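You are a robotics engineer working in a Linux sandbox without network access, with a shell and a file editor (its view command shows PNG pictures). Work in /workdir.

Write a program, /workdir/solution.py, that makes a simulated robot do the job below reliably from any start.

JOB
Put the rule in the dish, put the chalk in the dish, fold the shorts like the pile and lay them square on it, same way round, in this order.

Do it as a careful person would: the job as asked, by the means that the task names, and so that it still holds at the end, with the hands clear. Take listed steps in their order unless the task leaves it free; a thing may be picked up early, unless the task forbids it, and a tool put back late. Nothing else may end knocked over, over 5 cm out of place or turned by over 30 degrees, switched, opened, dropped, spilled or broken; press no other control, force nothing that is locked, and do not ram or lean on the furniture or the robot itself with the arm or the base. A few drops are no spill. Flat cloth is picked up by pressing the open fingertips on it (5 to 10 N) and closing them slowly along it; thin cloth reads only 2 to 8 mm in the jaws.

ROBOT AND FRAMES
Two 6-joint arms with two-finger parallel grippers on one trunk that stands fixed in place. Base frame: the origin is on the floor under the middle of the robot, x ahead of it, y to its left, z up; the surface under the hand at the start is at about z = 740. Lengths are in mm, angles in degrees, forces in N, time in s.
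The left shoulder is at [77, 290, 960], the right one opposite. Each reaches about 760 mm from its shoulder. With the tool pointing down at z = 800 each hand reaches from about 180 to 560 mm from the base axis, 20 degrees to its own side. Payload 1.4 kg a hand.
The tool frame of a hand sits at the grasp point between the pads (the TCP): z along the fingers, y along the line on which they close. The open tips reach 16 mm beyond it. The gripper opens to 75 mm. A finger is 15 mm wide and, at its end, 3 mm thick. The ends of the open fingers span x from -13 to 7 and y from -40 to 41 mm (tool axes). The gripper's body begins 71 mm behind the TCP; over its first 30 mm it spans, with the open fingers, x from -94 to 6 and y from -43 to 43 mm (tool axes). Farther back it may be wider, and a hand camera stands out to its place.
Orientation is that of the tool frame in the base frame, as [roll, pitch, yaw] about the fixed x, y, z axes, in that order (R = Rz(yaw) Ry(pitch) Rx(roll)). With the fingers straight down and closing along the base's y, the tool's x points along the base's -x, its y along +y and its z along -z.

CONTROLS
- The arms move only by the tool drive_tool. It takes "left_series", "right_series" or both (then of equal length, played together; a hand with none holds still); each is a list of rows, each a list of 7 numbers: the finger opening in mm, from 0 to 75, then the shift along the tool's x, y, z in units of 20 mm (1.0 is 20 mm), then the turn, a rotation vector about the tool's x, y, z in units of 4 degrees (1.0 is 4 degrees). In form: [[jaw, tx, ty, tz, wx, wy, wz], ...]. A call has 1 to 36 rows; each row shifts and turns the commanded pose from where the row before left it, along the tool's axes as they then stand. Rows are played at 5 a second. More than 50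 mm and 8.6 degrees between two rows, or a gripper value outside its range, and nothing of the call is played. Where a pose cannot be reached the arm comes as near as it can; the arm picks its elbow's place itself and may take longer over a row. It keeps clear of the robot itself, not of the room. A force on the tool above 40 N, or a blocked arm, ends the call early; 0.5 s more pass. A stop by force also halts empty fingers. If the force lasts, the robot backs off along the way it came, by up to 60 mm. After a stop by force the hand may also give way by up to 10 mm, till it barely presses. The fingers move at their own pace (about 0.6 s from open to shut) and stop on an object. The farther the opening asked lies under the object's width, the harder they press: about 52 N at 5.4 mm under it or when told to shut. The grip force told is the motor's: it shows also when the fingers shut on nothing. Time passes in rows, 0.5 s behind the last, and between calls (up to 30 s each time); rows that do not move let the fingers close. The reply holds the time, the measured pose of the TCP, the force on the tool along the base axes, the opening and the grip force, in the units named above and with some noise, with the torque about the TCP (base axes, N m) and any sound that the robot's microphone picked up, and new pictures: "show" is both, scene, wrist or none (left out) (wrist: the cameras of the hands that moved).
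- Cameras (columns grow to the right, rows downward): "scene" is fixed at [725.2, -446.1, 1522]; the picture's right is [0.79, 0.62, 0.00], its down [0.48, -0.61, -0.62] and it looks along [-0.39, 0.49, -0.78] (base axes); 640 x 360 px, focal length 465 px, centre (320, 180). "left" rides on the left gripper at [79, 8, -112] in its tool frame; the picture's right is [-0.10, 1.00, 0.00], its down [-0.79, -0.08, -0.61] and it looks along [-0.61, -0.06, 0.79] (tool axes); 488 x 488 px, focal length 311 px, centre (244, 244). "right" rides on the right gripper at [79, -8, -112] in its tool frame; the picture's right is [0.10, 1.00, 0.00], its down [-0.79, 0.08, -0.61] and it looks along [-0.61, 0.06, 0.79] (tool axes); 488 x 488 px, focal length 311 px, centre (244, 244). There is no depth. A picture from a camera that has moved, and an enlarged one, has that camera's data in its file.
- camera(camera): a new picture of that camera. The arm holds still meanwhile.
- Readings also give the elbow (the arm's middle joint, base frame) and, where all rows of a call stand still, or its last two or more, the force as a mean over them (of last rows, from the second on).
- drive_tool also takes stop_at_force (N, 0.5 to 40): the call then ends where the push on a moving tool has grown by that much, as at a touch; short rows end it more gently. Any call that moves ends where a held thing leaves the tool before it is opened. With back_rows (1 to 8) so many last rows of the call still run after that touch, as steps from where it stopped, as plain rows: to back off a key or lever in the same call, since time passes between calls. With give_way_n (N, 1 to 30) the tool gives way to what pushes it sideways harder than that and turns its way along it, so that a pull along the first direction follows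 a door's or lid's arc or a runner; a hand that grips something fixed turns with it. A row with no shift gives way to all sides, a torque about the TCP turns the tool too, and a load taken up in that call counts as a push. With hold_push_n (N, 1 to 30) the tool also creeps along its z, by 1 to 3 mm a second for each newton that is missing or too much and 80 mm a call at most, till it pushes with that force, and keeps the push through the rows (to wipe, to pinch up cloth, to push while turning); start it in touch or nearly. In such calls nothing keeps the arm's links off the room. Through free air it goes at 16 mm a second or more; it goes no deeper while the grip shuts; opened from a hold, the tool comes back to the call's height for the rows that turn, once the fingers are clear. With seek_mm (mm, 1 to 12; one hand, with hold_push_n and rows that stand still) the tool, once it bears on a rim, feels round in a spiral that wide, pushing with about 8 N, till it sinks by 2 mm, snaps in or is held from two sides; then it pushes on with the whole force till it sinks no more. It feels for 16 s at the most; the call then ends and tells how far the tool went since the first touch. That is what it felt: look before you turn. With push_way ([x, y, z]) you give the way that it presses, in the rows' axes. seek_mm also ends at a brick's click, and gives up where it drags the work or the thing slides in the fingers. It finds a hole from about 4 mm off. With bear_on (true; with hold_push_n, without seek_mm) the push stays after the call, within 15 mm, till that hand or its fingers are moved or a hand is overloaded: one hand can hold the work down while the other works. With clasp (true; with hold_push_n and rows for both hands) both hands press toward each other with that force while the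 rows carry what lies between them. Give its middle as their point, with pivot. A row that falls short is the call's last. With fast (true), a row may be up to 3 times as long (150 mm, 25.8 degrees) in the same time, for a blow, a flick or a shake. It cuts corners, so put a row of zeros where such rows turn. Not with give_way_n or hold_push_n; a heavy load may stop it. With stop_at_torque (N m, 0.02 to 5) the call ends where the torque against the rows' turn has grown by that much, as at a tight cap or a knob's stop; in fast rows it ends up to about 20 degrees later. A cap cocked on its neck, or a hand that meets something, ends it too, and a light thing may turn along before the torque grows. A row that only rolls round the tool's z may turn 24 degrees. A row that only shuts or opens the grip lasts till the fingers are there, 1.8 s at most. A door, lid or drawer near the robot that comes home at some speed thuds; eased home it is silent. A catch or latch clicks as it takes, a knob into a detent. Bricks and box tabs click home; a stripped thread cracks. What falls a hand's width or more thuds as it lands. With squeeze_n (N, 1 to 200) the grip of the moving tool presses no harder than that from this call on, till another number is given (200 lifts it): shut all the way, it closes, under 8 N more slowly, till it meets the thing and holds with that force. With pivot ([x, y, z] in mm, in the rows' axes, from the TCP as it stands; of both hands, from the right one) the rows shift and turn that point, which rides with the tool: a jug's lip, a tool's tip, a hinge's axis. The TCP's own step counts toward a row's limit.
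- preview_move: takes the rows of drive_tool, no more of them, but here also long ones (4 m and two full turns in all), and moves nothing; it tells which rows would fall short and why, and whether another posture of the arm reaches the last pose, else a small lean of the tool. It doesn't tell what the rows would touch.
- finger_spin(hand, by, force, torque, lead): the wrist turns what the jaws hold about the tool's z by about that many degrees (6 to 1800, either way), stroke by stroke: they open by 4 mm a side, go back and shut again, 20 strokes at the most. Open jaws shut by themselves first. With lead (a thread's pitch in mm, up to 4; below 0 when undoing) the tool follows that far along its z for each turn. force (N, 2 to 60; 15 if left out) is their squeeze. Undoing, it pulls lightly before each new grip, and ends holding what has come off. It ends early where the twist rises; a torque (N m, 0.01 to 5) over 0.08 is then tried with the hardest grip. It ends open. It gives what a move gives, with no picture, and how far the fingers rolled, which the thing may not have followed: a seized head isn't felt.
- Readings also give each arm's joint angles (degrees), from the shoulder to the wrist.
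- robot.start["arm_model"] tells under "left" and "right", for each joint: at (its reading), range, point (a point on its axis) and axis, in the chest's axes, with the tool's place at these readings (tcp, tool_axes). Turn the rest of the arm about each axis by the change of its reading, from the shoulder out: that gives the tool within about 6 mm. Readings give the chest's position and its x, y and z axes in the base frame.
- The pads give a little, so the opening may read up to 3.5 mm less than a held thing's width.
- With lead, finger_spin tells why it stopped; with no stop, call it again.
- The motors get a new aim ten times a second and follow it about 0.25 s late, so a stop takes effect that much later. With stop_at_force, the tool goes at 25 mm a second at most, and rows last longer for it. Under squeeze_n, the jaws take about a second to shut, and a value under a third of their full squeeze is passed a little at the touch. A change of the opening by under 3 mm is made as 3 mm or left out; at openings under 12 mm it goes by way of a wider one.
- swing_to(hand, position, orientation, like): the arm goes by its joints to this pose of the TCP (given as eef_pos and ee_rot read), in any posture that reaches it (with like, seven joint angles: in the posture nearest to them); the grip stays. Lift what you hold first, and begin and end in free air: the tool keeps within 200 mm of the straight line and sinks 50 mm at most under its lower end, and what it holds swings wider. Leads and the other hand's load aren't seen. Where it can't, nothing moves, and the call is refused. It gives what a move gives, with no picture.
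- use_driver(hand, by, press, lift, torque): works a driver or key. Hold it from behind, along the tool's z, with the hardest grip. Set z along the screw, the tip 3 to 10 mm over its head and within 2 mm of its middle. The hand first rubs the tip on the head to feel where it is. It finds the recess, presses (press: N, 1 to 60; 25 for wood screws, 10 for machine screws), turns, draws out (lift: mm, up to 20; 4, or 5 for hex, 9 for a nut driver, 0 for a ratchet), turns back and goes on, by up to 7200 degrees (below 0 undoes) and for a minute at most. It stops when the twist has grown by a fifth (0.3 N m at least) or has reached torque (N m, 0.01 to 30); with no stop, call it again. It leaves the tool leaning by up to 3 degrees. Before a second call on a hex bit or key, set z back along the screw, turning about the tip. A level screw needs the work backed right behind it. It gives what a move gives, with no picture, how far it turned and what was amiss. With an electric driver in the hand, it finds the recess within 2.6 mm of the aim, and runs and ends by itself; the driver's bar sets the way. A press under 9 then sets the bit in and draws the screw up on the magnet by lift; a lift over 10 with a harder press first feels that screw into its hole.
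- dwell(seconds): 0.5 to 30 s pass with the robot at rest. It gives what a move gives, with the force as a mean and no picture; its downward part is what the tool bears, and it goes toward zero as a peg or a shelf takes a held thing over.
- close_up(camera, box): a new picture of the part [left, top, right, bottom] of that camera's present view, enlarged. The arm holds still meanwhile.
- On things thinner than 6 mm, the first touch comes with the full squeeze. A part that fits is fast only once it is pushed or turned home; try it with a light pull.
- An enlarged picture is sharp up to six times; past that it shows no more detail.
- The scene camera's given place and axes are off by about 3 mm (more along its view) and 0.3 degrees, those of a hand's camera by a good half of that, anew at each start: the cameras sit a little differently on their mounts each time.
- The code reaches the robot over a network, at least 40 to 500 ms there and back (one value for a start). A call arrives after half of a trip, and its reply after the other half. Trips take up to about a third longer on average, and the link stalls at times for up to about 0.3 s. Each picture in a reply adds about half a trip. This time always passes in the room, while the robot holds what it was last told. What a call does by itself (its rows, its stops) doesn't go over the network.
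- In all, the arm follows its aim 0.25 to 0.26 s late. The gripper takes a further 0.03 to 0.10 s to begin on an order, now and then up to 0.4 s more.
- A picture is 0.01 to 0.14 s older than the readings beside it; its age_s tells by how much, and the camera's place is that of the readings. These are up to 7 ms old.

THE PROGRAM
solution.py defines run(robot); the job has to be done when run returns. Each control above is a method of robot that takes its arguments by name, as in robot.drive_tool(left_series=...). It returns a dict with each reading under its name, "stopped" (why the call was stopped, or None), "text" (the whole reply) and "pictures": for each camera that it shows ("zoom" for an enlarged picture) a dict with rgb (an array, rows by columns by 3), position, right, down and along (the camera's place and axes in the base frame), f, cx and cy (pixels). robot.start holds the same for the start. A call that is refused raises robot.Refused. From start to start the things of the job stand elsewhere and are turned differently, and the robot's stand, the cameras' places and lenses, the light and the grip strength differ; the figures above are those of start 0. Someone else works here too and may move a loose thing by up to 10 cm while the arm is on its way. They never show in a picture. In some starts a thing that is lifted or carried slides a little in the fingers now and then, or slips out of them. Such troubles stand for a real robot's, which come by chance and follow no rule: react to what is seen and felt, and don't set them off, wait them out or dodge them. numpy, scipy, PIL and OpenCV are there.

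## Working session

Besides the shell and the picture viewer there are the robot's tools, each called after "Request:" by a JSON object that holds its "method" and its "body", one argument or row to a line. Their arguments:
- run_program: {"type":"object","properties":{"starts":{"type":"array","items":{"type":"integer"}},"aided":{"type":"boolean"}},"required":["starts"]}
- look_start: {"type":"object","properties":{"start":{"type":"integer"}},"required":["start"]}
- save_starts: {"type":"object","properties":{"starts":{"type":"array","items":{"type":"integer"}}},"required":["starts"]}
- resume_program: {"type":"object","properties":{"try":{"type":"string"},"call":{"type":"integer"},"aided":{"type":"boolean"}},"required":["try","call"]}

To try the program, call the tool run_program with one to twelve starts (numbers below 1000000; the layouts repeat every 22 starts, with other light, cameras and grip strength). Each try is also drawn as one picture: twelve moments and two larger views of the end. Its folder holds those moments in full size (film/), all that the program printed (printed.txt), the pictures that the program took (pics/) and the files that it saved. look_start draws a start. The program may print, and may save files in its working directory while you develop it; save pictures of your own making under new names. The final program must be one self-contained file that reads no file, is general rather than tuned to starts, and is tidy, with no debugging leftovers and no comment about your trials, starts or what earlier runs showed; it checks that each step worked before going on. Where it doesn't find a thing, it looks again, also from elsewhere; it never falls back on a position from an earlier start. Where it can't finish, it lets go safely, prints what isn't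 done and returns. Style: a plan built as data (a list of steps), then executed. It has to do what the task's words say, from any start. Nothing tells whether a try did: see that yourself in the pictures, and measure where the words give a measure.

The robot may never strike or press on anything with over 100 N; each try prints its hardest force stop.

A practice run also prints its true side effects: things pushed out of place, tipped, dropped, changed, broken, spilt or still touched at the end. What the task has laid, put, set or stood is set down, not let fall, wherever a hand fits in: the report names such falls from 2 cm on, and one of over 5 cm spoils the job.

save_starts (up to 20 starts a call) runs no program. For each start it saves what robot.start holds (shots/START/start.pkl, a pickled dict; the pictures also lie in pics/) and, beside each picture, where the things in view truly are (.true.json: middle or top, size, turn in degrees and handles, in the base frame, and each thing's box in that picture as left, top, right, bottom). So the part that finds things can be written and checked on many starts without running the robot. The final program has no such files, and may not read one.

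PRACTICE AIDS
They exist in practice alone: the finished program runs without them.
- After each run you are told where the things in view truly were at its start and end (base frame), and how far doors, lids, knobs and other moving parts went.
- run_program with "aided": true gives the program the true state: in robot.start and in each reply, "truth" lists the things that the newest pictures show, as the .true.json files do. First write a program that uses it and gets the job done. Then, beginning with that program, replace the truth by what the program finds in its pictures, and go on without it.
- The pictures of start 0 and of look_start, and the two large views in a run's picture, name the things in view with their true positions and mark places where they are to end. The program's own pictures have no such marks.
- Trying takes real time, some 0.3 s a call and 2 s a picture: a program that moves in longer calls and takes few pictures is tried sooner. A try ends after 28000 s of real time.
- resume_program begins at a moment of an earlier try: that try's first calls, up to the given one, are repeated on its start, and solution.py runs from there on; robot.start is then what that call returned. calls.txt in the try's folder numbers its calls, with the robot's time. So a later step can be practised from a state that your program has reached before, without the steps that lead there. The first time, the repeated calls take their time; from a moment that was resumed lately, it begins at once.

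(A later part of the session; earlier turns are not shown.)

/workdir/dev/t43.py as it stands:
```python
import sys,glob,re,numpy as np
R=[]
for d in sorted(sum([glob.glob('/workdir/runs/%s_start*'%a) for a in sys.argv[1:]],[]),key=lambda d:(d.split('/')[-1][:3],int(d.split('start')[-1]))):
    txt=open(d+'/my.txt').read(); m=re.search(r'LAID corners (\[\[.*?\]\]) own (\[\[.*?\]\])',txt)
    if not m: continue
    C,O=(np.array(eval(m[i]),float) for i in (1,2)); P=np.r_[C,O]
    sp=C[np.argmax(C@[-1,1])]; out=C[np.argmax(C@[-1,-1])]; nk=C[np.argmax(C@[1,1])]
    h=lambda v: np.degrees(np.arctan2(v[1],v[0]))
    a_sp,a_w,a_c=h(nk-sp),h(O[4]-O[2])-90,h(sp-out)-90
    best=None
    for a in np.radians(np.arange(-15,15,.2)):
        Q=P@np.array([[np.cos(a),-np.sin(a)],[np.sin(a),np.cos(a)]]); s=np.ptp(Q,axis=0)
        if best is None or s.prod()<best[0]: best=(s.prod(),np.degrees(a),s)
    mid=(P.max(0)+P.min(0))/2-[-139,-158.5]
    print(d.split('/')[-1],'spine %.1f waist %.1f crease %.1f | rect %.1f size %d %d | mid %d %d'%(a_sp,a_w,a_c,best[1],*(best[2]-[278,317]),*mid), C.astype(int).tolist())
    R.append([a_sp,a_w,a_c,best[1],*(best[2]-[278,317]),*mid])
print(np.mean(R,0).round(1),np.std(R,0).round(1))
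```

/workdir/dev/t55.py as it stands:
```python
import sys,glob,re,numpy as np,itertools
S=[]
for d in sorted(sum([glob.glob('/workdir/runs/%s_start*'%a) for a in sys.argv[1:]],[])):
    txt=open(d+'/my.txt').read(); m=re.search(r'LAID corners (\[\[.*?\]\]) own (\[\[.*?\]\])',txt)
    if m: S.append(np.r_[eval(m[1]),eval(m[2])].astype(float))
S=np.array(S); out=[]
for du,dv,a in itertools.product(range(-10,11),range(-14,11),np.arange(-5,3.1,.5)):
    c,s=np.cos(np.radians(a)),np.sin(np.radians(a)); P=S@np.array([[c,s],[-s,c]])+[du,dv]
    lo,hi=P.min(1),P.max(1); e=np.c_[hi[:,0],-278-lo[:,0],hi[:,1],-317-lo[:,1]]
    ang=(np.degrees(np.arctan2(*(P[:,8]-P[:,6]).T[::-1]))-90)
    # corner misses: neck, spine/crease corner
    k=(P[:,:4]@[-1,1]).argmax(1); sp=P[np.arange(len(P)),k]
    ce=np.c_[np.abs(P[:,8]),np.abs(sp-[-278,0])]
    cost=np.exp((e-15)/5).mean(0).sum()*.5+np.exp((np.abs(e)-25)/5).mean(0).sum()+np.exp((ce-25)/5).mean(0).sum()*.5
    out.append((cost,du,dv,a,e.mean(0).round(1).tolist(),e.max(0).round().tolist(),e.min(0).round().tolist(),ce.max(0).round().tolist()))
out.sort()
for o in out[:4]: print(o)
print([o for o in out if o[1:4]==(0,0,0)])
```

```bash
cd /workdir && python3 dev/score.py 056; python3 dev/t43.py 056; python3 dev/t55.py 056; python3 dev/t63.py 056
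```

```text
056:7   out waist   8 crease  -3 spine   2 hem   3 | size   5   5 ang  3.5 margin   7 | under  20 top 809 neck [-5  2] | S1 [13, -1, -4, 11] S2hem [-67, -311] | [4.7 2.7] 0.1 276 pile F(587.5 -657.4 3.0)
056:9   out waist   3 crease   1 spine  -1 hem  -7 | size   4  -8 ang  2.3 margin  12 | under  18 top 813 neck [-6 -5] | S1 [15, 0, -6, 1] S2hem [-82, -310] | [-1.9 -3.9] -0.3 274 pile F(618.7 -567.8 6.0)
056:12  out waist  -2 crease   5 spine  19 hem -21 | size   3  -2 ang  6.2 margin  -4 | under  25 top 804 neck [-22  11] | S1 [19, -7, -14, -14] S2hem [-80, -289] | [-0.9 0.3] -0.2 269 pile F(603.3 -707.1 -17.0)
056:17  out waist  -7 crease   9 spine   6 hem -11 | size   2  -5 ang  2.2 margin   6 | under  16 top 802 neck [-14   1] | S1 [16, 0, -6, -4] S2hem [-72, -304] | [-6. -4.2] -0.8 273 pile F(501.1 -653.0 -3.0)
056:43  out waist   6 crease  -2 spine  -3 hem   8 | size   4   5 ang -2.1 margin   7 | under  37 top 807 neck [  6 -15] | S1 [11, 20, -8, 18] S2hem [-80, -317] | [9.2 2. ] -0.1 277 pile F(584.7 -617.0 5.0)
056:48  out waist  -2 crease  -2 spine  22 hem -21 | size  -4   1 ang  6.5 margin  -7 | under  18 top 809 neck [-26  17] | S1 [12, 2, -15, -11] S2hem [-77, -303] | [ 0.7 -2.1] -0.4 272 pile F(581.3 -642.2 -5.0)
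056:50  out waist   3 crease  -4 spine  -1 hem  -7 | size  -1  -8 ang -0.4 margin  12 | under  28 top 810 neck [ 0 -9] | S1 [17, 24, -7, 13] S2hem [-76, -308] | [ 1.5 -2.6] -0.5 274 pile F(598.3 -584.2 -5.0)
056:55  out waist   0 crease  -1 spine -21 hem   9 | size  -1 -12 ang -0.0 margin   4 | under  34 top 803 neck [  0 -21] | S1 [9, 20, -2, 27] S2hem [-76, -308] | [-0.2 -2.7] 0.0 279 pile F(501.6 -643.7 7.0)
056:56  out waist  -4 crease   6 spine  24 hem -19 | size   2   5 ang  6.4 margin  -9 | under  22 top 799 neck [-26  17] | S1 [19, -9, -11, -16] S2hem [-72, -300] | [-5.2 -0.7] 0.3 275 pile F(606.2 -710.2 -18.0)
056:58  out waist  -6 crease   6 spine  13 hem -25 | size   0 -12 ang  4.0 margin   0 | under  18 top 800 neck [-20   8] | S1 [16, -4, -7, -8] S2hem [-78, -299] | [7.9 9.1] -0.1 274 pile F(600.3 -678.2 -5.0)
056:60  out waist  -1 crease   3 spine   3 hem -15 | size   2 -12 ang  2.6 margin  10 | under  18 top 806 neck [-16  -3] | S1 [9, 13, -17, 6] S2hem [-73, -301] | [ 1.4 -0.1] 0.3 275 pile F(610.8 -628.9 -6.0)
056:63  out waist   0 crease   1 spine -13 hem   6 | size   1  -7 ang -0.4 margin   9 | under  36 top 801 neck [  0 -13] | S1 [9, 13, -4, 19] S2hem [-77, -315] | [ 6.7 -2.9] -0.9 277 pile F(525.4 -639.7 2.0)
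mean [-0.2  1.6  4.2 -8.3  1.4 -4.2  2.6  3.9] sd [ 4.4  4.  13.1 11.8  2.5  6.5  2.8  7. ]
056_start7 spine 3.0 waist 3.9 crease -5.0 | rect -5.0 size -3 9 | mid 5 0 [[-275, -273], [-70, -320], [-5, 2], [-252, -11]]
056_start9 spine 2.7 waist 2.8 crease -2.8 | rect -2.8 size 0 -5 | mid 1 3 [[-279, -281], [-69, -310], [-7, -1], [-266, -13]]
056_start12 spine 7.7 waist 6.6 crease 1.5 | rect 1.6 size 0 -3 | mid -3 20 [[-68, -296], [-24, 19], [-283, -16], [-276, -280]]
056_start17 spine 3.3 waist 2.2 crease -2.2 | rect -2.0 size -1 -2 | mid -8 8 [[-84, -306], [-14, 6], [-277, -9], [-287, -275]]
056_start43 spine -2.6 waist -1.5 crease -4.3 | rect -4.2 size -6 -1 | mid 4 -5 [[-276, -280], [-81, -325], [6, -15], [-255, -3]]
056_start48 spine 6.6 waist 7.6 crease -1.1 | rect -1.0 size -5 1 | mid 0 21 [[-65, -296], [-28, 22], [-271, -6], [-276, -273]]
056_start50 spine -2.0 waist 0.9 crease -3.5 | rect -3.4 size -5 -12 | mid 3 3 [[-70, -310], [2, -10], [-258, -1], [-274, -263]]
056_start55 spine 0.2 waist -0.3 crease -0.9 | rect -0.8 size -3 -10 | mid 0 -15 [[-277, -290], [-82, -326], [0, -21], [-273, -22]]
056_start56 spine 7.3 waist 7.1 crease 1.3 | rect 1.4 size -1 3 | mid -5 21 [[-70, -294], [-26, 24], [-284, -9], [-278, -275]]
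056_start58 spine 4.6 waist 4.5 crease 0.2 | rect 0.2 size 0 -12 | mid -6 19 [[-73, -290], [-21, 13], [-284, -8], [-283, -280]]
056_start60 spine 1.7 waist 4.8 crease 1.9 | rect 1.8 size -3 -13 | mid -2 9 [[-64, -302], [-16, 3], [-281, -5], [-272, -278]]
056_start63 spine 0.4 waist -1.2 crease -2.7 | rect -2.6 size -6 -3 | mid 0 -9 [[-279, -286], [-84, -323], [0, -13], [-266, -15]]
[ 2.7  3.1 -1.5 -1.4 -3.4 -4.2 -0.9  6.2] [ 3.3  3.   2.2  2.2  2.3  6.8  4.  12. ]
(np.float64(1.0620435303557378), 2, -6, np.float64(-1.5), [-1.4, 5.0, 0.5, -4.4], [8.0, 14.0, 19.0, 13.0], [-10.0, 1.0, -21.0, -21.0], [24.0, 27.0, 28.0, 21.0])
(np.float64(1.0621779147662698), 3, -6, np.float64(-1.5), [-0.4, 4.0, 0.5, -4.4], [9.0, 13.0, 19.0, 13.0], [-9.0, -0.0, -21.0, -21.0], [23.0, 27.0, 29.0, 21.0])
(np.float64(1.0629707141413702), 2, -7, np.float64(-1.5), [-1.4, 5.0, -0.5, -3.4], [8.0, 14.0, 18.0, 14.0], [-10.0, 1.0, -22.0, -20.0], [24.0, 28.0, 28.0, 22.0])
(np.float64(1.063105098551902), 3, -7, np.float64(-1.5), [-0.4, 4.0, -0.5, -3.4], [9.0, 13.0, 18.0, 14.0], [-9.0, -0.0, -22.0, -20.0], [23.0, 28.0, 29.0, 22.0])
[(np.float64(1.4825523598846173), 0, 0, np.float64(0.0), [-0.2, 1.6, 4.2, -8.3], [8.0, 9.0, 24.0, 9.0], [-7.0, -4.0, -21.0, -25.0], [26.0, 21.0, 26.0, 22.0])]
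2.9 056:50 1 1 wr 4 open 55 tip [ 55 -23   0] -> [ 56 -32   2] ypr [-3 -4 -3] corner [0 0 6] [31  1  1] S1 [17, 24, -7, 13]
4.4 056:17 1 1 wr 4 open 56 tip [ 50 -26   0] -> [ 49 -36   1] ypr [-2 -5 -5] corner [-1 -1  6] [ 13 -20   4] S1 [16, 0, -6, -4]
5.1 056:12 1 1 wr 5 open 57 tip [ 53 -23  -2] -> [ 52 -31  -1] ypr [-2 -2 -4] corner [0 0 5] [16  2 14] S1 [19, -7, -14, -14]
5.2 056:58 1 1 wr 4 open 56 tip [ 63 -20  -2] -> [ 62 -29  -1] ypr [ 1 -5 -5] corner [-2 -2  5] [9 4 2] S1 [16, -4, -7, -8]
6.2 056:7 1 1 wr 4 open 57 tip [ 53 -16   0] -> [ 51 -25   0] ypr [-2 -3 -5] corner [-1 -1  5] [16  4  4] S1 [13, -1, -4, 11]
6.6 056:63 1 1 wr 6 open 56 tip [ 61 -20   1] -> [ 61 -29   2] ypr [ 0 -9  0] corner [-1 -1  6] [14  2  6] S1 [9, 13, -4, 19]
6.9 056:9 1 1 wr 4 open 56 tip [ 51 -17  -1] -> [ 51 -25   0] ypr [-2 -6  0] corner [0 0 6] [14  3  7] S1 [15, 0, -6, 1]
7.4 056:55 1 1 wr 5 open 56 tip [ 53 -21   1] -> [ 52 -30   2] ypr [-4 -6 -3] corner [0 0 6] [17  3  2] S1 [9, 20, -2, 27]
7.9 056:56 1 1 wr 4 open 56 tip [ 50 -20   0] -> [ 48 -30   2] ypr [-3 -2 -4] corner [0 0 5] [19  5  4] S1 [19, -9, -11, -16]
8.1 056:60 1 1 wr 4 open 56 tip [ 48 -19   1] -> [ 47 -27   2] ypr [ 3 -7 -4] corner [-1 -1  6] [14  3  2] S1 [9, 13, -17, 6]
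8.5 056:43 1 1 wr 4 open 56 tip [ 58 -18   0] -> [ 57 -30   1] ypr [ 2 -4 -4] corner [ 0 -1  6] [20 -3  3] S1 [11, 20, -8, 18]
8.9 056:48 1 1 wr 4 open 56 tip [ 56 -24  -4] -> [ 55 -33  -3] ypr [-4 -3 -4] corner [-1  0  5] [14  5  3] S1 [12, 2, -15, -11]
```

```bash
cd /workdir && wc -l src/*.py && cat src/a_head.py src/b_arm.py
```

```text
  130 src/a_head.py
  174 src/b_arm.py
  252 src/c_vision.py
  114 src/d_hands.py
  189 src/e_things.py
  227 src/f_cloth.py
  151 src/g_pile.py
   44 src/h_plan.py
 1281 total
"""Puts the rule and the chalk in the dish, folds the shorts like the pile and lays them on it.

Lengths are in mm. Angles of hands and things are in degrees, joint angles in radians. All
poses are true poses in the base frame: the arms' joint offsets are found first, from pictures.
"""
from collections import namedtuple
from itertools import product

import cv2
import numpy as np
from scipy.ndimage import gaussian_filter1d
from scipy.optimize import least_squares, minimize
from scipy.spatial import cKDTree
from scipy.spatial.transform import Rotation

TABLE = 740.                   # height of the table top
WORKSPACE = np.array([[120., -1100.], [960., 520.]])
PLATE = (180., 885.)           # the robot's mounting plate, with a margin: below this x and this z
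FINGER = 16.                   # how far the fingertips reach beyond the TCP
UP = np.array([0., 0., 1.])
SIDES = ('left', 'right')

Pose = namedtuple('Pose', 'tip axes jaw')
Thing = namedtuple('Thing', 'name hues length width height')

RULE = Thing('rule', (38, 62), 125., 16., 22.)
CHALK = Thing('chalk', (200, 245), 75., 22., 22.)
DISH = Thing('dish', (0, 34), 170., 120., 28.)
CLOTH_HUES = (62, 125)
DISH_FLOOR = 4.                # above the table
GRIP_HEIGHT = 6.               # of the fingertips above a small thing's foot
FINGER_ROOM = 34.              # that a finger needs between the shorts and the dish
TOW_ROOM = 500.                # that a tow needs between the spine of the shorts and that of the pile
TOW_REACH = 695.               # how far from its foot an arm can hold cloth with the hand leaning out
TRAILER_LENGTH = 195.          # towed shorts follow the grip like a trailer of this length,
TRAILER_SKEW = 8.              # which runs straight when pulled by this much off their diagonal,
TRAILER_CLIMB = -6.2           # and turns by this much as it climbs the pile
TOW_AIM = -1., -11., -1.5      # shift and turn from the pile's frame that make up for the give of the cloth
HEM_CLEARANCE = -45.           # the grip crosses the pile's spine this near its end, so the hems miss that corner
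EDGE_BITE = dict(left=41, right=44)      # cloth between the open fingers; more of it rolls up as they close
FOLDING_PLACE = (445, -28), -5     # with the crotch here and so turned, both hands reach both sides of the fold
CARRY_HEIGHT = 45.             # by which a small thing is lifted

# Poses in free air, as fingertip x, y, z and yaw, pitch, roll. The survey's bend each joint both ways.
PARKED = dict(left=(290, 300, 1000, 0, 12, 0), right=(270, -600, 980, -50, 12, 0))
SURVEY = dict(
    left=[(290, 30, 1040, 25, -35, -45), (260, 10, 1070, 50, -15, -30), (290, -40, 1070, -65, 25, 30),
          (310, 20, 840, -50, 40, -30), (430, -40, 920, -145, -35, 35), (560, 70, 870, -115, 30, 40),
          (450, 110, 1060, -130, 5, 25), (300, 250, 990, -95, 30, 25)],
    right=[(280, -360, 950, -10, 0, 20), (260, -20, 880, -5, 5, -15), (250, -160, 940, 110, -35, -35),
           (520, -210, 870, 90, 5, 0), (410, -380, 940, 90, -25, -25), (510, -380, 1060, 95, 10, -30),
           (500, -220, 980, -80, 0, 15), (350, -260, 960, -115, -20, 40)])


class Failed(Exception):
    """A step that cannot be finished."""


# ---------------------------------------------------------------- geometry

def wrap(angle, full=360.):
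    return (angle + full / 2) % full - full / 2


def heading(vector):
    return np.degrees(np.arctan2(vector[1], vector[0]))


def norm(vectors):
    return np.linalg.norm(vectors, axis=-1)


def raised(points, z):
    """Points of the plan at height z."""
    points = np.asarray(points, float)
    return np.concatenate([points, np.broadcast_to(z, points.shape[:-1])[..., None]], -1)


def tool_axes(yaw, pitch=0., roll=0.):
    """Fingers down and closing across yaw; pitch leans the tips along yaw, roll to its left."""
    angles = np.stack(np.broadcast_arrays(yaw, roll, np.negative(pitch)), -1)
    return Rotation.from_euler('ZXY', angles, degrees=True).as_matrix() @ np.diag([-1., 1., -1.])


def backed(pose, back=0., up=0., jaw=None):
    """A pose drawn back along the fingers and raised."""
    return Pose(pose.tip - back * pose.axes[:, 2] + up * UP, pose.axes, jaw)


def shifted(pose, shift, up=0.):
    """A pose moved along the table and raised."""
    return pose._replace(tip=pose.tip + raised(shift, up))


def chain(screws, amounts):
    """The rigid motion (turn, shift) of a chain of joints, and where its screws then lie."""
    turn, shift, moved = np.eye(3), np.zeros(3), []
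    for screw, amount in zip(screws, amounts):
        axis, slide = screw[:3], screw[3:]
        moved.append(np.r_[turn @ axis, turn @ slide + np.cross(shift, turn @ axis)])
        step = Rotation.from_rotvec(axis * amount).as_matrix()
        shift = shift + turn @ ((np.eye(3) - step) @ np.cross(axis, slide) if axis.any() else slide * amount)
        turn = turn @ step
    return turn, shift, np.array(moved)


def free_screws(centre):
    """Three slides and three turns about a point."""
    return np.block([[np.zeros((3, 3)), np.eye(3)], [np.eye(3), np.cross(centre, np.eye(3))]])


class Frame:
    """A place and a direction on the table: u runs along the direction, v to its left."""

    def __init__(self, origin, angle):
        self.origin, self.angle = np.array(origin, float), float(angle)
        self.u = np.array([np.cos(np.radians(angle)), np.sin(np.radians(angle))])
        self.v = np.array([-self.u[1], self.u[0]])
        self.axes = np.array([self.u, self.v])

    def world(self, points):
        return self.origin + np.asarray(points, float) @ self.axes

    def local(self, points):
        return (np.asarray(points, float)[..., :2] - self.origin) @ self.axes.T

    def moved(self, u=0., v=0., turn=0.):
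        return Frame(self.world([u, v]), self.angle + turn)


# ---------------------------------------------------------------- arms

class Arm:
    """Kinematics and state of one arm.

    Its error is what the readings leave out: a shift and turn of its foot, an offset of each
    joint, and a shift and turn of its camera. The joints also sag under the hand's weight.
    """

    spread = np.r_[7, 4, 2, np.radians([.4, 1.2, .6, .1, 1.2, .3, 2, 1.7, 2]), [1.5] * 3, np.radians([.2] * 3)]
    jitter = np.r_[[.8] * 3, np.radians([.12] * 3)]
    softness = np.radians([0, .23, -.32, .96, .79, 1.74]) / 300      # per mm of lever
    camera, gaze = np.array([79., 0., -128.]), np.array([-.39, 0., .92])      # from the tips, tool axes
    hull = np.array([[106, y, -138] for y in (-25, 25)] + [[-44, y, -216] for y in (-45, 45)]
                    + [[x, y, -87] for x in (-94, 6) for y in (-43, 43)], float)

    def __init__(self, start, side):
        model = start['arm_model'][side]
        real = norm(model['axis']) > .5
        chest = UP * round(start['chest position'][2])
        axis = np.array(model['axis'])[real]
        axis /= norm(axis)[:, None]
        point = np.array(model['point'])[real] + chest
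        self.side, self.error = side, np.zeros(18)
        self.limits = np.radians(model['range'])[real]
        self.foot, self.screws = free_screws(point[0]), np.c_[axis, np.cross(point, axis)]
        self.home_joints = np.radians(model['at'])[real]
        self.home_axes = Rotation.from_matrix(np.transpose(model['tool_axes'])).as_matrix()
        self.home_tip = model['tcp'] + chest + FINGER * self.home_axes[:, 2]

        wrist = point[5] + axis[5] * (axis[5] @ (point[4] - point[5]))
        self.wrist = self.home_axes.T @ (wrist - self.home_tip)
        self.base, self.knots = point[0, :2], point[1:4]
        self.shoulder = norm(point[1, :2] - self.base), point[1, 2]
        self.links = norm(np.diff([point[1], point[2], point[3], wrist], axis=0))
        fingers = self.home_axes[:, 2]
        self.senses = np.sign([axis[0, 2], 1, 1, 1, axis[4] @ np.cross(fingers, axis[1]), axis[5] @ fingers])
        self.zeros = np.zeros(6)
        self.zeros = self.home_joints - self.inverse(self.home_tip, self.home_axes)[0]
        self.read(start)
        self.command = self.joints

    def read(self, reply):
        axes = Rotation.from_euler('xyz', reply[self.side + '_ee_rot'], degrees=True).as_matrix()
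        self.joints = self.inverse(reply[self.side + '_eef_pos'] + FINGER * axes[:, 2], axes)[0]
        self.width = reply[self.side + '_gripper_width']

    def forward(self, joints):
        turn, shift, _ = chain(self.screws, joints - self.home_joints)
        return turn @ self.home_tip + shift, turn @ self.home_axes

    def inverse(self, tip, axes):
        """Joint angles for (stacked) poses, and how many mm of stretch the arm has left."""
        wrist = tip + axes @ self.wrist
        swivel = np.arctan2(wrist[..., 1] - self.base[1], wrist[..., 0] - self.base[0])
        out = np.stack([np.cos(swivel), np.sin(swivel), 0 * swivel], -1)
        fingers = axes[..., 2]
        pitch = np.arctan2((fingers * out).sum(-1), -fingers[..., 2])
        swing = np.arcsin(np.clip((fingers * np.cross(UP, out)).sum(-1), -1, 1))
        hinge = out * np.cos(pitch)[..., None] + UP * np.sin(pitch)[..., None]
        roll = np.arctan2((axes[..., 1] * hinge).sum(-1), -(axes[..., 0] * hinge).sum(-1))
        upper, fore, hand = self.links
        ahead = norm(wrist[..., :2] - self.base) - self.shoulder[0] - hand * np.sin(pitch)
        above = wrist[..., 2] - self.shoulder[1] + hand * np.cos(pitch)
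        span = np.hypot(ahead, above)
        elbow = np.arccos(np.clip((span ** 2 - upper ** 2 - fore ** 2) / (2 * upper * fore), -1, 1))
        lean = np.arctan2(ahead, above) - np.arctan2(fore * np.sin(elbow), upper + fore * np.cos(elbow))
        joints = np.stack([swivel, lean, elbow, np.pi - pitch - lean - elbow, swing, roll], -1)
        return wrap(joints * self.senses + self.zeros, 2 * np.pi), upper + fore - span

    def solve(self, tip, axes):
        """The readings at which the hand truly has this pose, and the room (mm or degrees) to a limit."""
        turn, shift, _ = chain(self.foot, self.error[:6])
        joints, stretch = self.inverse((tip - shift) @ turn, turn.T @ axes)
        joints = joints - self.error[6:12]
        room = np.degrees(np.minimum(joints - self.limits[:, 0], self.limits[:, 1] - joints))
        return joints, np.minimum(room.min(-1), stretch)

    def sag(self, joints):
        turn, shift, screws = chain(self.screws, joints - self.home_joints)
        return -self.softness * (np.cross(screws[:, :3], turn @ self.home_tip + shift) + screws[:, 3:])[:, 2]

    def true(self, joints):
        """The pose that the hand truly has at these readings."""
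        turn, shift, _ = chain(self.foot, self.error[:6])
        tip, axes = self.forward(joints + self.error[6:12] + self.sag(joints))
        return Pose(turn @ tip + shift, turn @ axes, None)

    def rebase(self, shift):
        """Notes that the commanded pose lies elsewhere than was thought."""
        tip, axes = self.forward(self.command)
        self.command = self.inverse(tip + shift, axes)[0]

    def camera_chain(self, place):
        """The screws through which the error moves the camera as it now stands, and their sag."""
        turn, _, screws = chain(self.screws, self.joints - self.home_joints)
        axes = (turn @ self.home_axes).T
        mount = np.block([[np.zeros((3, 3)), axes], [axes, np.cross(place, axes)]])
        return np.r_[self.foot, screws, mount], np.r_[np.zeros(6), self.sag(self.joints), np.zeros(6)]

    def lean(self, tip, yaw, pitch=0., roll=0., level=1., room=8., floor=TABLE + 18):
        """The pitch and roll nearest to the given ones with which the hand gets to tip, or None.

        level is how much more the roll counts than the pitch; the hand's body stays above floor.
        """
        pitches, rolls = (grid.ravel() for grid in np.meshgrid(pitch + np.arange(-60, 61, 2.),
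                                                               roll + np.arange(-60, 61, 2.)))
        axes = tool_axes(yaw, pitches, rolls)
        x, _, z = (tip + self.hull @ axes.transpose(0, 2, 1)).T
        fits = (self.solve(tip, axes)[1] > room) & (z > np.where(x < PLATE[0], PLATE[1], floor)).all(0)
        strain = np.maximum(25 - self.inverse(tip, axes)[1], 0)      # a straight arm misreads its forces
        best = np.where(fits, (pitches - pitch) ** 2 + level * (rolls - roll) ** 2 + strain ** 2 / 2, np.inf).argmin()
        return (pitches[best], rolls[best]) if fits.any() else None

    def reach(self, tip, yaw, pitch=0., roll=0., jaw=None, short=0, **terms):
        """A pose at tip that leans as nearly as asked. If need be, it stays short of tip by up to that much."""
        inward = raised(Frame(self.base, heading(self.base - tip[:2])).u, 0)
        for by in range(0, short + 1, 5):
            lean = self.lean(tip + by * inward, yaw, pitch, roll, **terms)
            if lean:
                return Pose(tip + by * inward, tool_axes(yaw, *lean), jaw)
        raise Failed(f'the {self.side} hand cannot reach {tip.round()}')

    def aim(self, target, place, other):
        """A pose in free air, clear of the other arm, whose camera looks at target from near place, or None."""
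        yaws, pitches, rolls, scales = (grid.ravel() for grid in np.meshgrid(
            np.arange(-180, 180, 10.), np.arange(-45, 46, 7.5), np.arange(-45, 46, 7.5), [.8, 1., 1.25, 1.6]))
        axes = tool_axes(yaws, pitches, rolls)
        cameras = target - axes @ self.gaze * (norm(place - target) * scales)[:, None]
        tips = cameras - axes @ self.camera
        joints, room = self.solve(tips, axes)
        parts = np.stack([tips, cameras, tips + axes @ self.wrist])
        free = ((room > 12) & (parts[..., 2] > TABLE + 120).all(0) & (parts[..., 0] > PLATE[0] + 30).all(0)
                & (cKDTree(other.balls()[:, :3]).query(parts)[0] > 170).all(0))
        best = np.where(free, norm(cameras - place) + 12 * norm(joints - self.joints), np.inf).argmin()
        return Pose(tips[best], axes[best], 75.) if free.any() else None

    def balls(self):
        """Spheres (x, y, z, radius) that roughly cover the arm as it now stands."""
        knots = [turn @ point + shift for count, point in enumerate(self.knots, 1)
                 for turn, shift, _ in [chain(self.screws[:count], self.joints - self.home_joints)]]
        tip, axes = self.forward(self.joints)
        knots += [tip + axes @ self.wrist, tip + axes @ [-44, 0, -150]]
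        limbs = raised(np.linspace(knots[:-1], knots[1:], 9).reshape(-1, 3), 48.)
        back = np.tile(np.linspace(0, 110, 16), 2)
        radii, signs = 5 + .2 * back, np.repeat([1, -1], 16)
        fingers = np.c_[-.08 * back, signs * (self.width / 2 + radii - 4), -back, radii]
        hand = np.r_[fingers, [[-12, y, -105, 30] for y in range(-45, 46, 15)]]
        return np.r_[limbs, np.c_[tip + hand[:, :3] @ axes.T, hand[:, 3]]]

    def between(self, first, last, count, by_joints):
        """The joint readings along a way in count equal parts, both ends included."""
        parts = np.linspace(0, 1, count + 1)[:, None]
        if by_joints:
            way = self.solve(*first[:2])[0] * (1 - parts) + self.solve(*last[:2])[0] * parts
        else:
            turn = Rotation.from_matrix(first.axes.T @ last.axes).as_rotvec()
            axes = first.axes @ Rotation.from_rotvec(turn * parts).as_matrix()
            way = self.solve(first.tip * (1 - parts) + last.tip * parts, axes)[0]
        way = way - self.sag(way[0]) * (1 - parts) - self.sag(way[-1]) * parts
        return np.clip(way, self.limits[:, 0] + .02, self.limits[:, 1] - .02)

    def steps(self, way):
        """The shifts (mm) and turns (degrees) of the TCP, in its own axes, along joint readings."""
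        tips, axes = map(np.array, zip(*map(self.forward, way)))
        shifts = np.einsum('nji,nj->ni', axes[:-1], np.diff(tips - FINGER * axes[..., 2], axis=0))
        return shifts, Rotation.from_matrix(axes[:-1].transpose(0, 2, 1) @ axes[1:]).as_rotvec(degrees=True)

    def count(self, first, last, step, by_joints):
        """How many rows of at most step mm a way takes."""
        shifts, turns = self.steps(self.between(first, last, 12, by_joints))
        return int(12 * max(norm(shifts).max() / step, norm(turns).max() / 7)) + 1
```

```bash
cd /workdir && cat src/c_vision.py src/d_hands.py
```

```text
# ---------------------------------------------------------------- pictures

Rim = namedtuple('Rim', 'points normals slopes blur')


class FixedCamera:
    """The scene camera: its error is a small shift and turn."""

    spread = np.r_[[3.] * 3, np.radians([.3] * 3)]
    jitter = spread / 100

    def __init__(self):
        self.error = np.zeros(6)

    def camera_chain(self, place):
        return free_screws(place), np.zeros(6)


class Sight:
    """A picture, sorted into cloth, bare table and bright colours, with its camera's true place."""

    def __init__(self, picture, holder, balls):
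        self.holder, self.slack = holder, np.zeros(6)
        self.focal, self.centre = picture['f'], np.array([picture['cx'], picture['cy']])
        self.read_place = np.array(picture['position'])
        self.read_axes = np.c_[picture['right'], picture['down'], picture['along']]
        screws, self.sag = holder.camera_chain(self.read_place)
        self.screws = np.r_[screws, free_screws(self.read_place)]
        self.correct()

        image = cv2.GaussianBlur(picture['rgb'].astype(np.float32), (0, 0), .9)
        pale = image.min(-1)
        white = np.median(image[pale >= np.percentile(pale, 94)], axis=0)
        if white.min() < .8 * white.max():
            white = np.full(3, 210, np.float32)
        self.hue, self.saturation, self.value = cv2.split(cv2.cvtColor(image / white, cv2.COLOR_RGB2HSV))
        self.cloth = self.coloured(CLOTH_HUES, .16, .08) & (self.saturation < .7)
        robot = np.zeros(pale.shape, np.uint8)
        for (right, down, depth), radius in zip((balls[:, :3] - self.read_place) @ self.read_axes, balls[:, 3]):
            if depth > radius:
                middle = self.centre + self.focal * np.array([right, down]) / depth
                cv2.circle(robot, middle.astype(int).tolist(), int(self.focal * radius / depth), 1, -1)
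        self.bare = (self.saturation < .2) & (self.value > .36) & ~self.coloured(CLOTH_HUES, .06) & (robot == 0)

    def correct(self):
        turn, shift, _ = chain(self.screws, np.r_[self.holder.error + self.sag, self.slack])
        self.place, self.axes = turn @ self.read_place + shift, turn @ self.read_axes

    def coloured(self, hues, saturation=.42, value=.15):
        mask = (self.hue >= hues[0]) & (self.hue < hues[1]) & (self.saturation > saturation) & (self.value > value)
        return cv2.morphologyEx(mask.astype(np.uint8), cv2.MORPH_OPEN, np.ones((3, 3))) > 0

    def ground(self, pixels, z):
        """Where the rays through these pixels meet the level z."""
        rays = raised((pixels + .5 - self.centre) / self.focal, 1.) @ self.axes.T
        return self.place[:2] + rays[..., :2] * (z - self.place[2]) / np.minimum(rays[..., 2:], -.01)

    def pixels(self, points):
        seen = (points - self.place) @ self.axes
        return self.centre - .5 + self.focal * seen[..., :2] / np.maximum(seen[..., 2:], 1.)

    @staticmethod
    def at(mask, pixels):
        column, row = np.moveaxis(np.round(pixels).astype(int), -1, 0)
        inside = (row >= 0) & (row < mask.shape[0]) & (column >= 0) & (column < mask.shape[1])
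        return inside & mask[row * inside, column * inside]

    def rim(self, z, doubt=2.5, radius=3.):
        """Where cloth borders on the bare table, for rounded edges at height z, give or take doubt."""
        pixels, outward = [np.zeros((0, 2))], [np.zeros((0, 2))]
        for contour in cv2.findContours(self.cloth.astype(np.uint8), cv2.RETR_LIST, cv2.CHAIN_APPROX_NONE)[0]:
            if len(contour) > 60:
                line = gaussian_filter1d(contour[:, 0].astype(float), 2.5, axis=0, mode='wrap')
                normal = (np.roll(line, -2, 0) - np.roll(line, 2, 0))[:, ::-1] * [-1, 1]
                normal /= norm(normal)[:, None] + 1e-9
                clear = self.at(self.bare, line + 4 * normal) | self.at(self.bare, line + 7 * normal)
                pixels.append((line + .5 * normal)[clear][::3])
                outward.append(normal[clear][::3])
        pixels, outward = np.vstack(pixels), np.vstack(outward)
        points = self.ground(pixels, z)
        normals = (self.ground(pixels + outward[:, ::-1] * [-1, 1], z) - points)[:, ::-1] * [-1, 1]
        normals /= norm(normals)[:, None] + 1e-9
        grain = ((self.ground(pixels + outward, z) - points) * normals).sum(1)
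        normals *= np.sign(grain)[:, None]
        slopes = ((points - self.place[:2]) * normals).sum(1) / (self.place[2] - z)
        points = points - normals * (radius * (np.hypot(1, slopes) - 1))[:, None]
        blur = np.sqrt(1 + (.6 * grain) ** 2 + (doubt * slopes) ** 2)
        good = (np.abs(slopes) < 2.5) & (np.abs(grain) < 6)
        return Rim(points[good], normals[good], slopes[good], blur[good])

    def box(self, thing, z=TABLE):
        """The frame of a thing that stands at height z, if the picture shows all of it."""
        mask = cv2.morphologyEx(self.coloured(thing.hues).astype(np.uint8), cv2.MORPH_CLOSE, np.ones((5, 5)))
        parts = sorted(cv2.findContours(mask, cv2.RETR_EXTERNAL, cv2.CHAIN_APPROX_SIMPLE)[0],
                       key=cv2.contourArea, reverse=True)[:3]
        for contour in parts + [np.vstack(parts[:count]) for count in range(2, len(parts) + 1)]:
            hull = cv2.convexHull(contour)[:, 0]
            low, high = (self.ground(hull, level).astype(np.float32) for level in (z, z + thing.height))
            area, shared = cv2.intersectConvexConvex(low, high)
            if area > 0:
                middle, (length, width), angle = cv2.minAreaRect(shared)
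                if length < width:
                    length, width, angle = width, length, angle + 90
                frame = Frame(middle, wrap(angle, 180))
                if shared[:, 0, 0].min() < PLATE[0] - 10 and .75 * thing.length < length < thing.length:
                    frame, length = frame.moved(u=(length - thing.length) / 2), thing.length    # end under the plate
                if (-14 < length - thing.length < 10 and abs(width - thing.width) < 9
                        and (WORKSPACE[0] < middle).all() and (middle < WORKSPACE[1]).all()):
                    return frame
        return None

    def shows(self, thing, frame):
        """Whether the thing's colour is seen along much of the place where it is thought to lie."""
        line = frame.world(np.linspace([-thing.length / 2, 0], [thing.length / 2, 0], 20))
        return self.at(self.coloured(thing.hues), self.pixels(raised(line, TABLE + thing.height * .7))).mean() > .55

    def agrees(self, thing, frame):
        """Whether the picture shows no bare table where the thing is thought to stand, and it nowhere else."""
        half = np.array([thing.length, thing.width]) / 2
        inner = frame.world(np.mgrid[-1:1:15j, -1:1:15j].reshape(2, -1).T * (half - 8))
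        pixels = np.argwhere(self.coloured(thing.hues))[::7, ::-1]
        beyond = np.min([(np.abs(frame.local(self.ground(pixels, z))) - half).max(1)
                         for z in (TABLE, TABLE + thing.height / 2, TABLE + thing.height)], axis=0)
        return (len(pixels) > 50 and ((beyond > 9) & (beyond < 120)).mean() < .02
                and self.at(self.bare, self.pixels(raised(inner, TABLE + thing.height))).mean() < .03)


def pairs(rim, points, normals, gate):
    """For each point of a rim, the nearest given point that faces the same way, and whether it is near."""
    distance, nearest = cKDTree(np.c_[points, normals * gate * 1.5]).query(np.c_[rim.points, rim.normals * gate * 1.5])
    return nearest, distance < gate + 6


def calibrate(sights, within=None, gates=(50, 40, 30, 20, 12, 8, 5, 5)):
    """Finds the errors of arms and scene camera that make all sights agree on the cloth's outline."""
    holders = list(dict.fromkeys(sight.holder for sight in sights))
    parts = [holder.error for holder in holders] + [sight.slack for sight in sights]
    spread = np.concatenate([holder.spread for holder in holders] + [sight.holder.jitter for sight in sights])
    columns = np.split(np.arange(len(spread)), np.cumsum([len(part) for part in parts])[:-1])
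    for gate in gates:
        views = []
        for index, sight in enumerate(sights):
            rim = sight.rim(TABLE + 4)
            if within is not None:
                rim = Rim(*(part[within(rim.points)] for part in rim))
            if len(rim.points) > 10:
                plane = raised(rim.normals, rim.slopes)
                own = np.r_[columns[holders.index(sight.holder)], columns[len(holders) + index]]
                effects = np.zeros((len(plane), len(spread)))
                effects[:, own] = np.c_[np.cross(raised(rim.points, TABLE + 4), plane), plane] @ sight.screws.T
                views.append((rim, effects))
        matrix, pull = np.diag(spread ** -2), -np.concatenate(parts) / spread ** 2
        for index, (rim, effects) in enumerate(views):
            for other, other_effects in views[:index]:
                nearest, near = pairs(rim, other.points, other.normals, gate)
                misses = ((rim.points - other.points[nearest]) * rim.normals).sum(1)
                noise = rim.blur ** 2 + other.blur[nearest] ** 2
                weights = near / (noise + misses ** 2 * noise / (noise + gate ** 2 / 9)) / (3 * len(views))
                rows = effects - other_effects[nearest]
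                matrix += rows.T @ (rows * weights[:, None])
                pull -= rows.T @ (misses * weights)
        change = np.linalg.solve(matrix, pull)
        for part, own in zip(parts, columns):
            part += change[own]
        for sight in sights:
            sight.correct()


def patches(sights, z=TABLE + 4, cell=2.):
    """The outlines of the patches of cloth that the sights show at height z, the largest first."""
    plan = np.stack(np.meshgrid(*(np.arange(low, high, cell) for low, high in WORKSPACE.T)), -1)
    points, votes = raised(plan, z), 0.
    for sight in sights:
        pixels = sight.pixels(points)
        sharpness = (sight.focal * (sight.place[2] - z) / norm(points - sight.place) ** 2) ** 2
        votes += sharpness * (sight.at(sight.cloth, pixels) * 1. - sight.at(sight.bare, pixels))
    mask = cv2.morphologyEx((votes > 0).astype(np.uint8), cv2.MORPH_OPEN, np.ones((5, 5)))
    contours = sorted(cv2.findContours(mask, cv2.RETR_EXTERNAL, cv2.CHAIN_APPROX_NONE)[0], key=cv2.contourArea)
    return [WORKSPACE[0] + cell * gaussian_filter1d(contour[:, 0].astype(float), 1.5, axis=0, mode='wrap')
            for contour in contours[::-1] if cv2.contourArea(contour) * cell ** 2 > 15000]


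def outward(outline):
    """The outward normals of a closed outline."""
    normals = (np.roll(outline, -3, 0) - np.roll(outline, 3, 0))[:, ::-1] * [-1, 1]
    return normals / norm(normals)[:, None] * np.sign((normals * (outline - outline.mean(0))).sum())


def straight(first, last):
    """The points of a straight edge and its normals, which point to its left."""
    points = np.linspace(first, last, int(norm(np.subtract(last, first)) / 2) + 2)
    return points, np.tile(Frame(first, heading(points[1] - points[0])).v, (len(points), 1))


def track(sights, frame, edges, z, doubt=2.5, rise=1., least_slope=-3., first_gate=40., trust=(40., 40., 10.)):
    """Moves a frame till its edges (points, normals) lie on the rims of cloth that the sights show.

    The edges lie at height z, all of them give or take rise, each one give or take doubt.
    trust is how far the frame's u, v and angle may be off beforehand.
    Returns the frame, how unsure these three still are, and the edges' height.
    """
    points, normals = (np.vstack(part) for part in zip(*edges))
    rim = Rim(*(np.concatenate(part) for part in zip(*(sight.rim(z, doubt) for sight in sights))))
    rim = Rim(*(part[rim.slopes > least_slope] for part in rim))
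    moved, prior = np.zeros(4), np.diag(np.r_[trust, rise] ** -2.)
    for gate in np.geomspace(first_gate, 5, 9):
        seen = rim._replace(points=frame.local(rim.points - moved[3] * rim.slopes[:, None] * rim.normals),
                            normals=rim.normals @ frame.axes.T)
        nearest, near = pairs(seen, points, normals, gate)
        on, facing = points[nearest], normals[nearest]
        misses = ((seen.points - on) * facing).sum(1)
        weights = near / (rim.blur ** 2 + misses ** 2 * rim.blur ** 2 / (rim.blur ** 2 + gate ** 2 / 9)) / 10
        rows = np.c_[facing, np.radians(on[:, 0] * facing[:, 1] - on[:, 1] * facing[:, 0]), rim.slopes]
        unsure = np.linalg.inv(prior + rows.T @ (rows * weights[:, None]))
        change = unsure @ (rows.T @ (misses * weights) - prior @ moved)
        frame, moved = frame.moved(*change[:3]), moved + change
    return frame, np.sqrt(np.diag(unsure))[:3], z + moved[3]


class Shorts:
    """The shape of shorts that lie open, in a frame at the crotch with u toward the waist."""

    def __init__(self, outline):
        tree, middle = cKDTree(outline), outline.mean(0)

        def lopsided(guess):
            frame = Frame(middle, guess[0]).moved(v=guess[1])
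            return np.minimum(tree.query(frame.world(frame.local(outline[::4]) * [1, -1]))[0], 20).mean()

        first = min(((angle, 0.) for angle in range(-90, 90, 3)), key=lopsided)
        fit = minimize(lopsided, first, method='Nelder-Mead', options=dict(initial_simplex=first + 3 * np.eye(3, 2)))
        frame = Frame(middle, fit.x[0]).moved(v=fit.x[1])
        local = frame.local(outline)
        self.frame = frame.moved(u=local[np.abs(local[:, 1]) < 4, 0].min())
        self.points = self.frame.local(outline)
        self.normals = outward(self.points)
        self.waist = np.median(self.points[(self.normals[:, 0] > .9) & (np.abs(self.points[:, 1]) < 150), 0])
        self.width = np.abs(self.points[:, 1]).max()
        seam = self.points[(self.normals[:, 1] > .6) & (self.points[:, 1] > self.width / 2)]
        self.seam = seam[np.argsort(seam[:, 0])]
        self.hem = self.seam[0, 0]
        self.lie_open = fit.fun < 6 and self.hem < -80 and abs(self.frame.angle) < 35

    def side(self, u):
        """How far the left side seam lies from the middle line."""
        return np.interp(u, *self.seam.T)

    def right_half(self):
        keep = self.points[:, 1] < -110
        return self.points[keep], self.normals[keep]


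# ---------------------------------------------------------------- moving

class Hands:
    """Moves both arms in true poses and takes pictures."""

    def __init__(self, robot):
        self.robot, self.scene = robot, FixedCamera()
        self.arms = {side: Arm(robot.start, side) for side in SIDES}
        self.jaws = {side: 75. for side in SIDES}

    def pose(self, side):
        return self.arms[side].true(self.arms[side].joints)

    def aimed(self, side):
        """The pose that a hand was last told to take."""
        return self.arms[side].true(self.arms[side].command)

    def holds(self, side, least=1.):
        return self.jaws[side] == 0 and self.arms[side].width > least

    def look(self, *cameras):
        balls = np.vstack([arm.balls() for arm in self.arms.values()])
        return [Sight(self.robot.camera(camera=name)['pictures'][name], self.arms.get(name, self.scene), balls)
                for name in cameras]

    def look_at(self, side, target, offset):
        """Takes a picture of target from about that far off, if the hand can get there."""
        pose = self.arms[side].aim(target, target + offset, self.arms[SIDES[side == 'left']])
        if pose is None:
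            return []
        self.travel(**{side: pose})
        return self.look(side)

    def play(self, rows, **options):
        """Plays rows of any number. Tells why they stopped early, if so."""
        for first in range(0, len(next(iter(rows.values()))), 36):
            reply = self.robot.drive_tool(**{side + '_series': series[first:first + 36]
                                             for side, series in rows.items()}, **options)
            for arm in self.arms.values():
                arm.read(reply)
            if reply['stopped']:
                break
        for arm in map(self.arms.get, rows):
            if reply['stopped'] or 'out of reach' in reply['text'] and np.abs(arm.joints - arm.command).max() > .07:
                arm.command = arm.joints
            elif 'hold_push_n' in options:
                arm.rebase(UP * (arm.forward(arm.joints)[0] - arm.forward(arm.command)[0]))
        return reply['stopped']

    def move(self, keys, step=30., by_joints=False, rest=0, **options):
        """Drives the hands through their lists of key poses, in step, then lets them rest for some rows."""
        keys = {side: [self.aimed(side), *poses] for side, poses in keys.items()}
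        counts = np.max([[self.arms[side].count(first, last, step, by_joints) for first, last in zip(poses, poses[1:])]
                         for side, poses in keys.items()], axis=0)
        rows = {}
        for side, poses in keys.items():
            arm, way, jaws = self.arms[side], [self.arms[side].command], []
            for first, last, count in zip(poses, poses[1:], counts):
                self.jaws[side] = self.jaws[side] if last.jaw is None else float(last.jaw)
                way += list(arm.between(first, last, count, by_joints)[1:])
                jaws += [self.jaws[side]] * count
            shifts, turns = arm.steps(way + way[-1:] * rest)
            rows[side] = np.c_[jaws + jaws[-1:] * rest, shifts / 20, turns / 4].tolist()
            arm.command = way[-1]
        return self.play(rows, **options)

    def travel(self, **goals):
        """Swings the hands through free air. Pressing may have left their commands lower than was thought."""
        for side in goals:
            sunk = self.aimed(side).tip[2] - self.pose(side).tip[2]
            if sunk > 9:
                self.arms[side].rebase(-sunk * UP)
        if self.move({side: [goal] for side, goal in goals.items()}, 38., by_joints=True):
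            raise Failed('a hand was stopped on its way')

    def settle(self, step=30., **goals):
        """Goes straight to poses in free air, and makes up for what the soft joints stay behind."""
        for _ in range(3):
            stopped = self.move({side: [goal] for side, goal in goals.items()}, step, rest=3)
            misses = {side: self.pose(side).tip - goal.tip for side, goal in goals.items()}
            if stopped or max(map(norm, misses.values())) < 4.5:
                return stopped
            for side, miss in misses.items():
                self.arms[side].rebase(.6 * miss)

    def grip(self, side, jaw, rows=4, **options):
        self.jaws[side] = float(jaw)
        return self.play({side: [[self.jaws[side]] + [0.] * 6] * rows}, **options)

    def pressing(self, side, force):
        """The options of a call in which the hand presses down with this force."""
        return dict(hold_push_n=force, push_way=(-self.pose(side).axes[2]).tolist())

    def touch(self, side, force):
        """Lets the hand sink until it bears on something. The lighter the push, the slower it sinks."""
        for _ in range(9):
            height = self.pose(side).tip[2]
            self.grip(side, self.jaws[side], 3 if force > 5 else 9, **self.pressing(side, force))
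            if height - self.pose(side).tip[2] < 4:
                return
        raise Failed(f'the {side} hand finds nothing under it')

    def withdraw(self, *sides):
        """Draws open hands back along their fingers, and up."""
        for _ in range(2):
            if not self.move({side: [backed(self.aimed(side), 40, 15), backed(self.aimed(side), 60, 70)]
                              for side in sides}):
                return
        raise Failed('a hand does not come clear')

    def park(self, *sides):
        self.travel(**{side: Pose(np.array(PARKED[side][:3]), tool_axes(*PARKED[side][3:]), 75) for side in sides})
```

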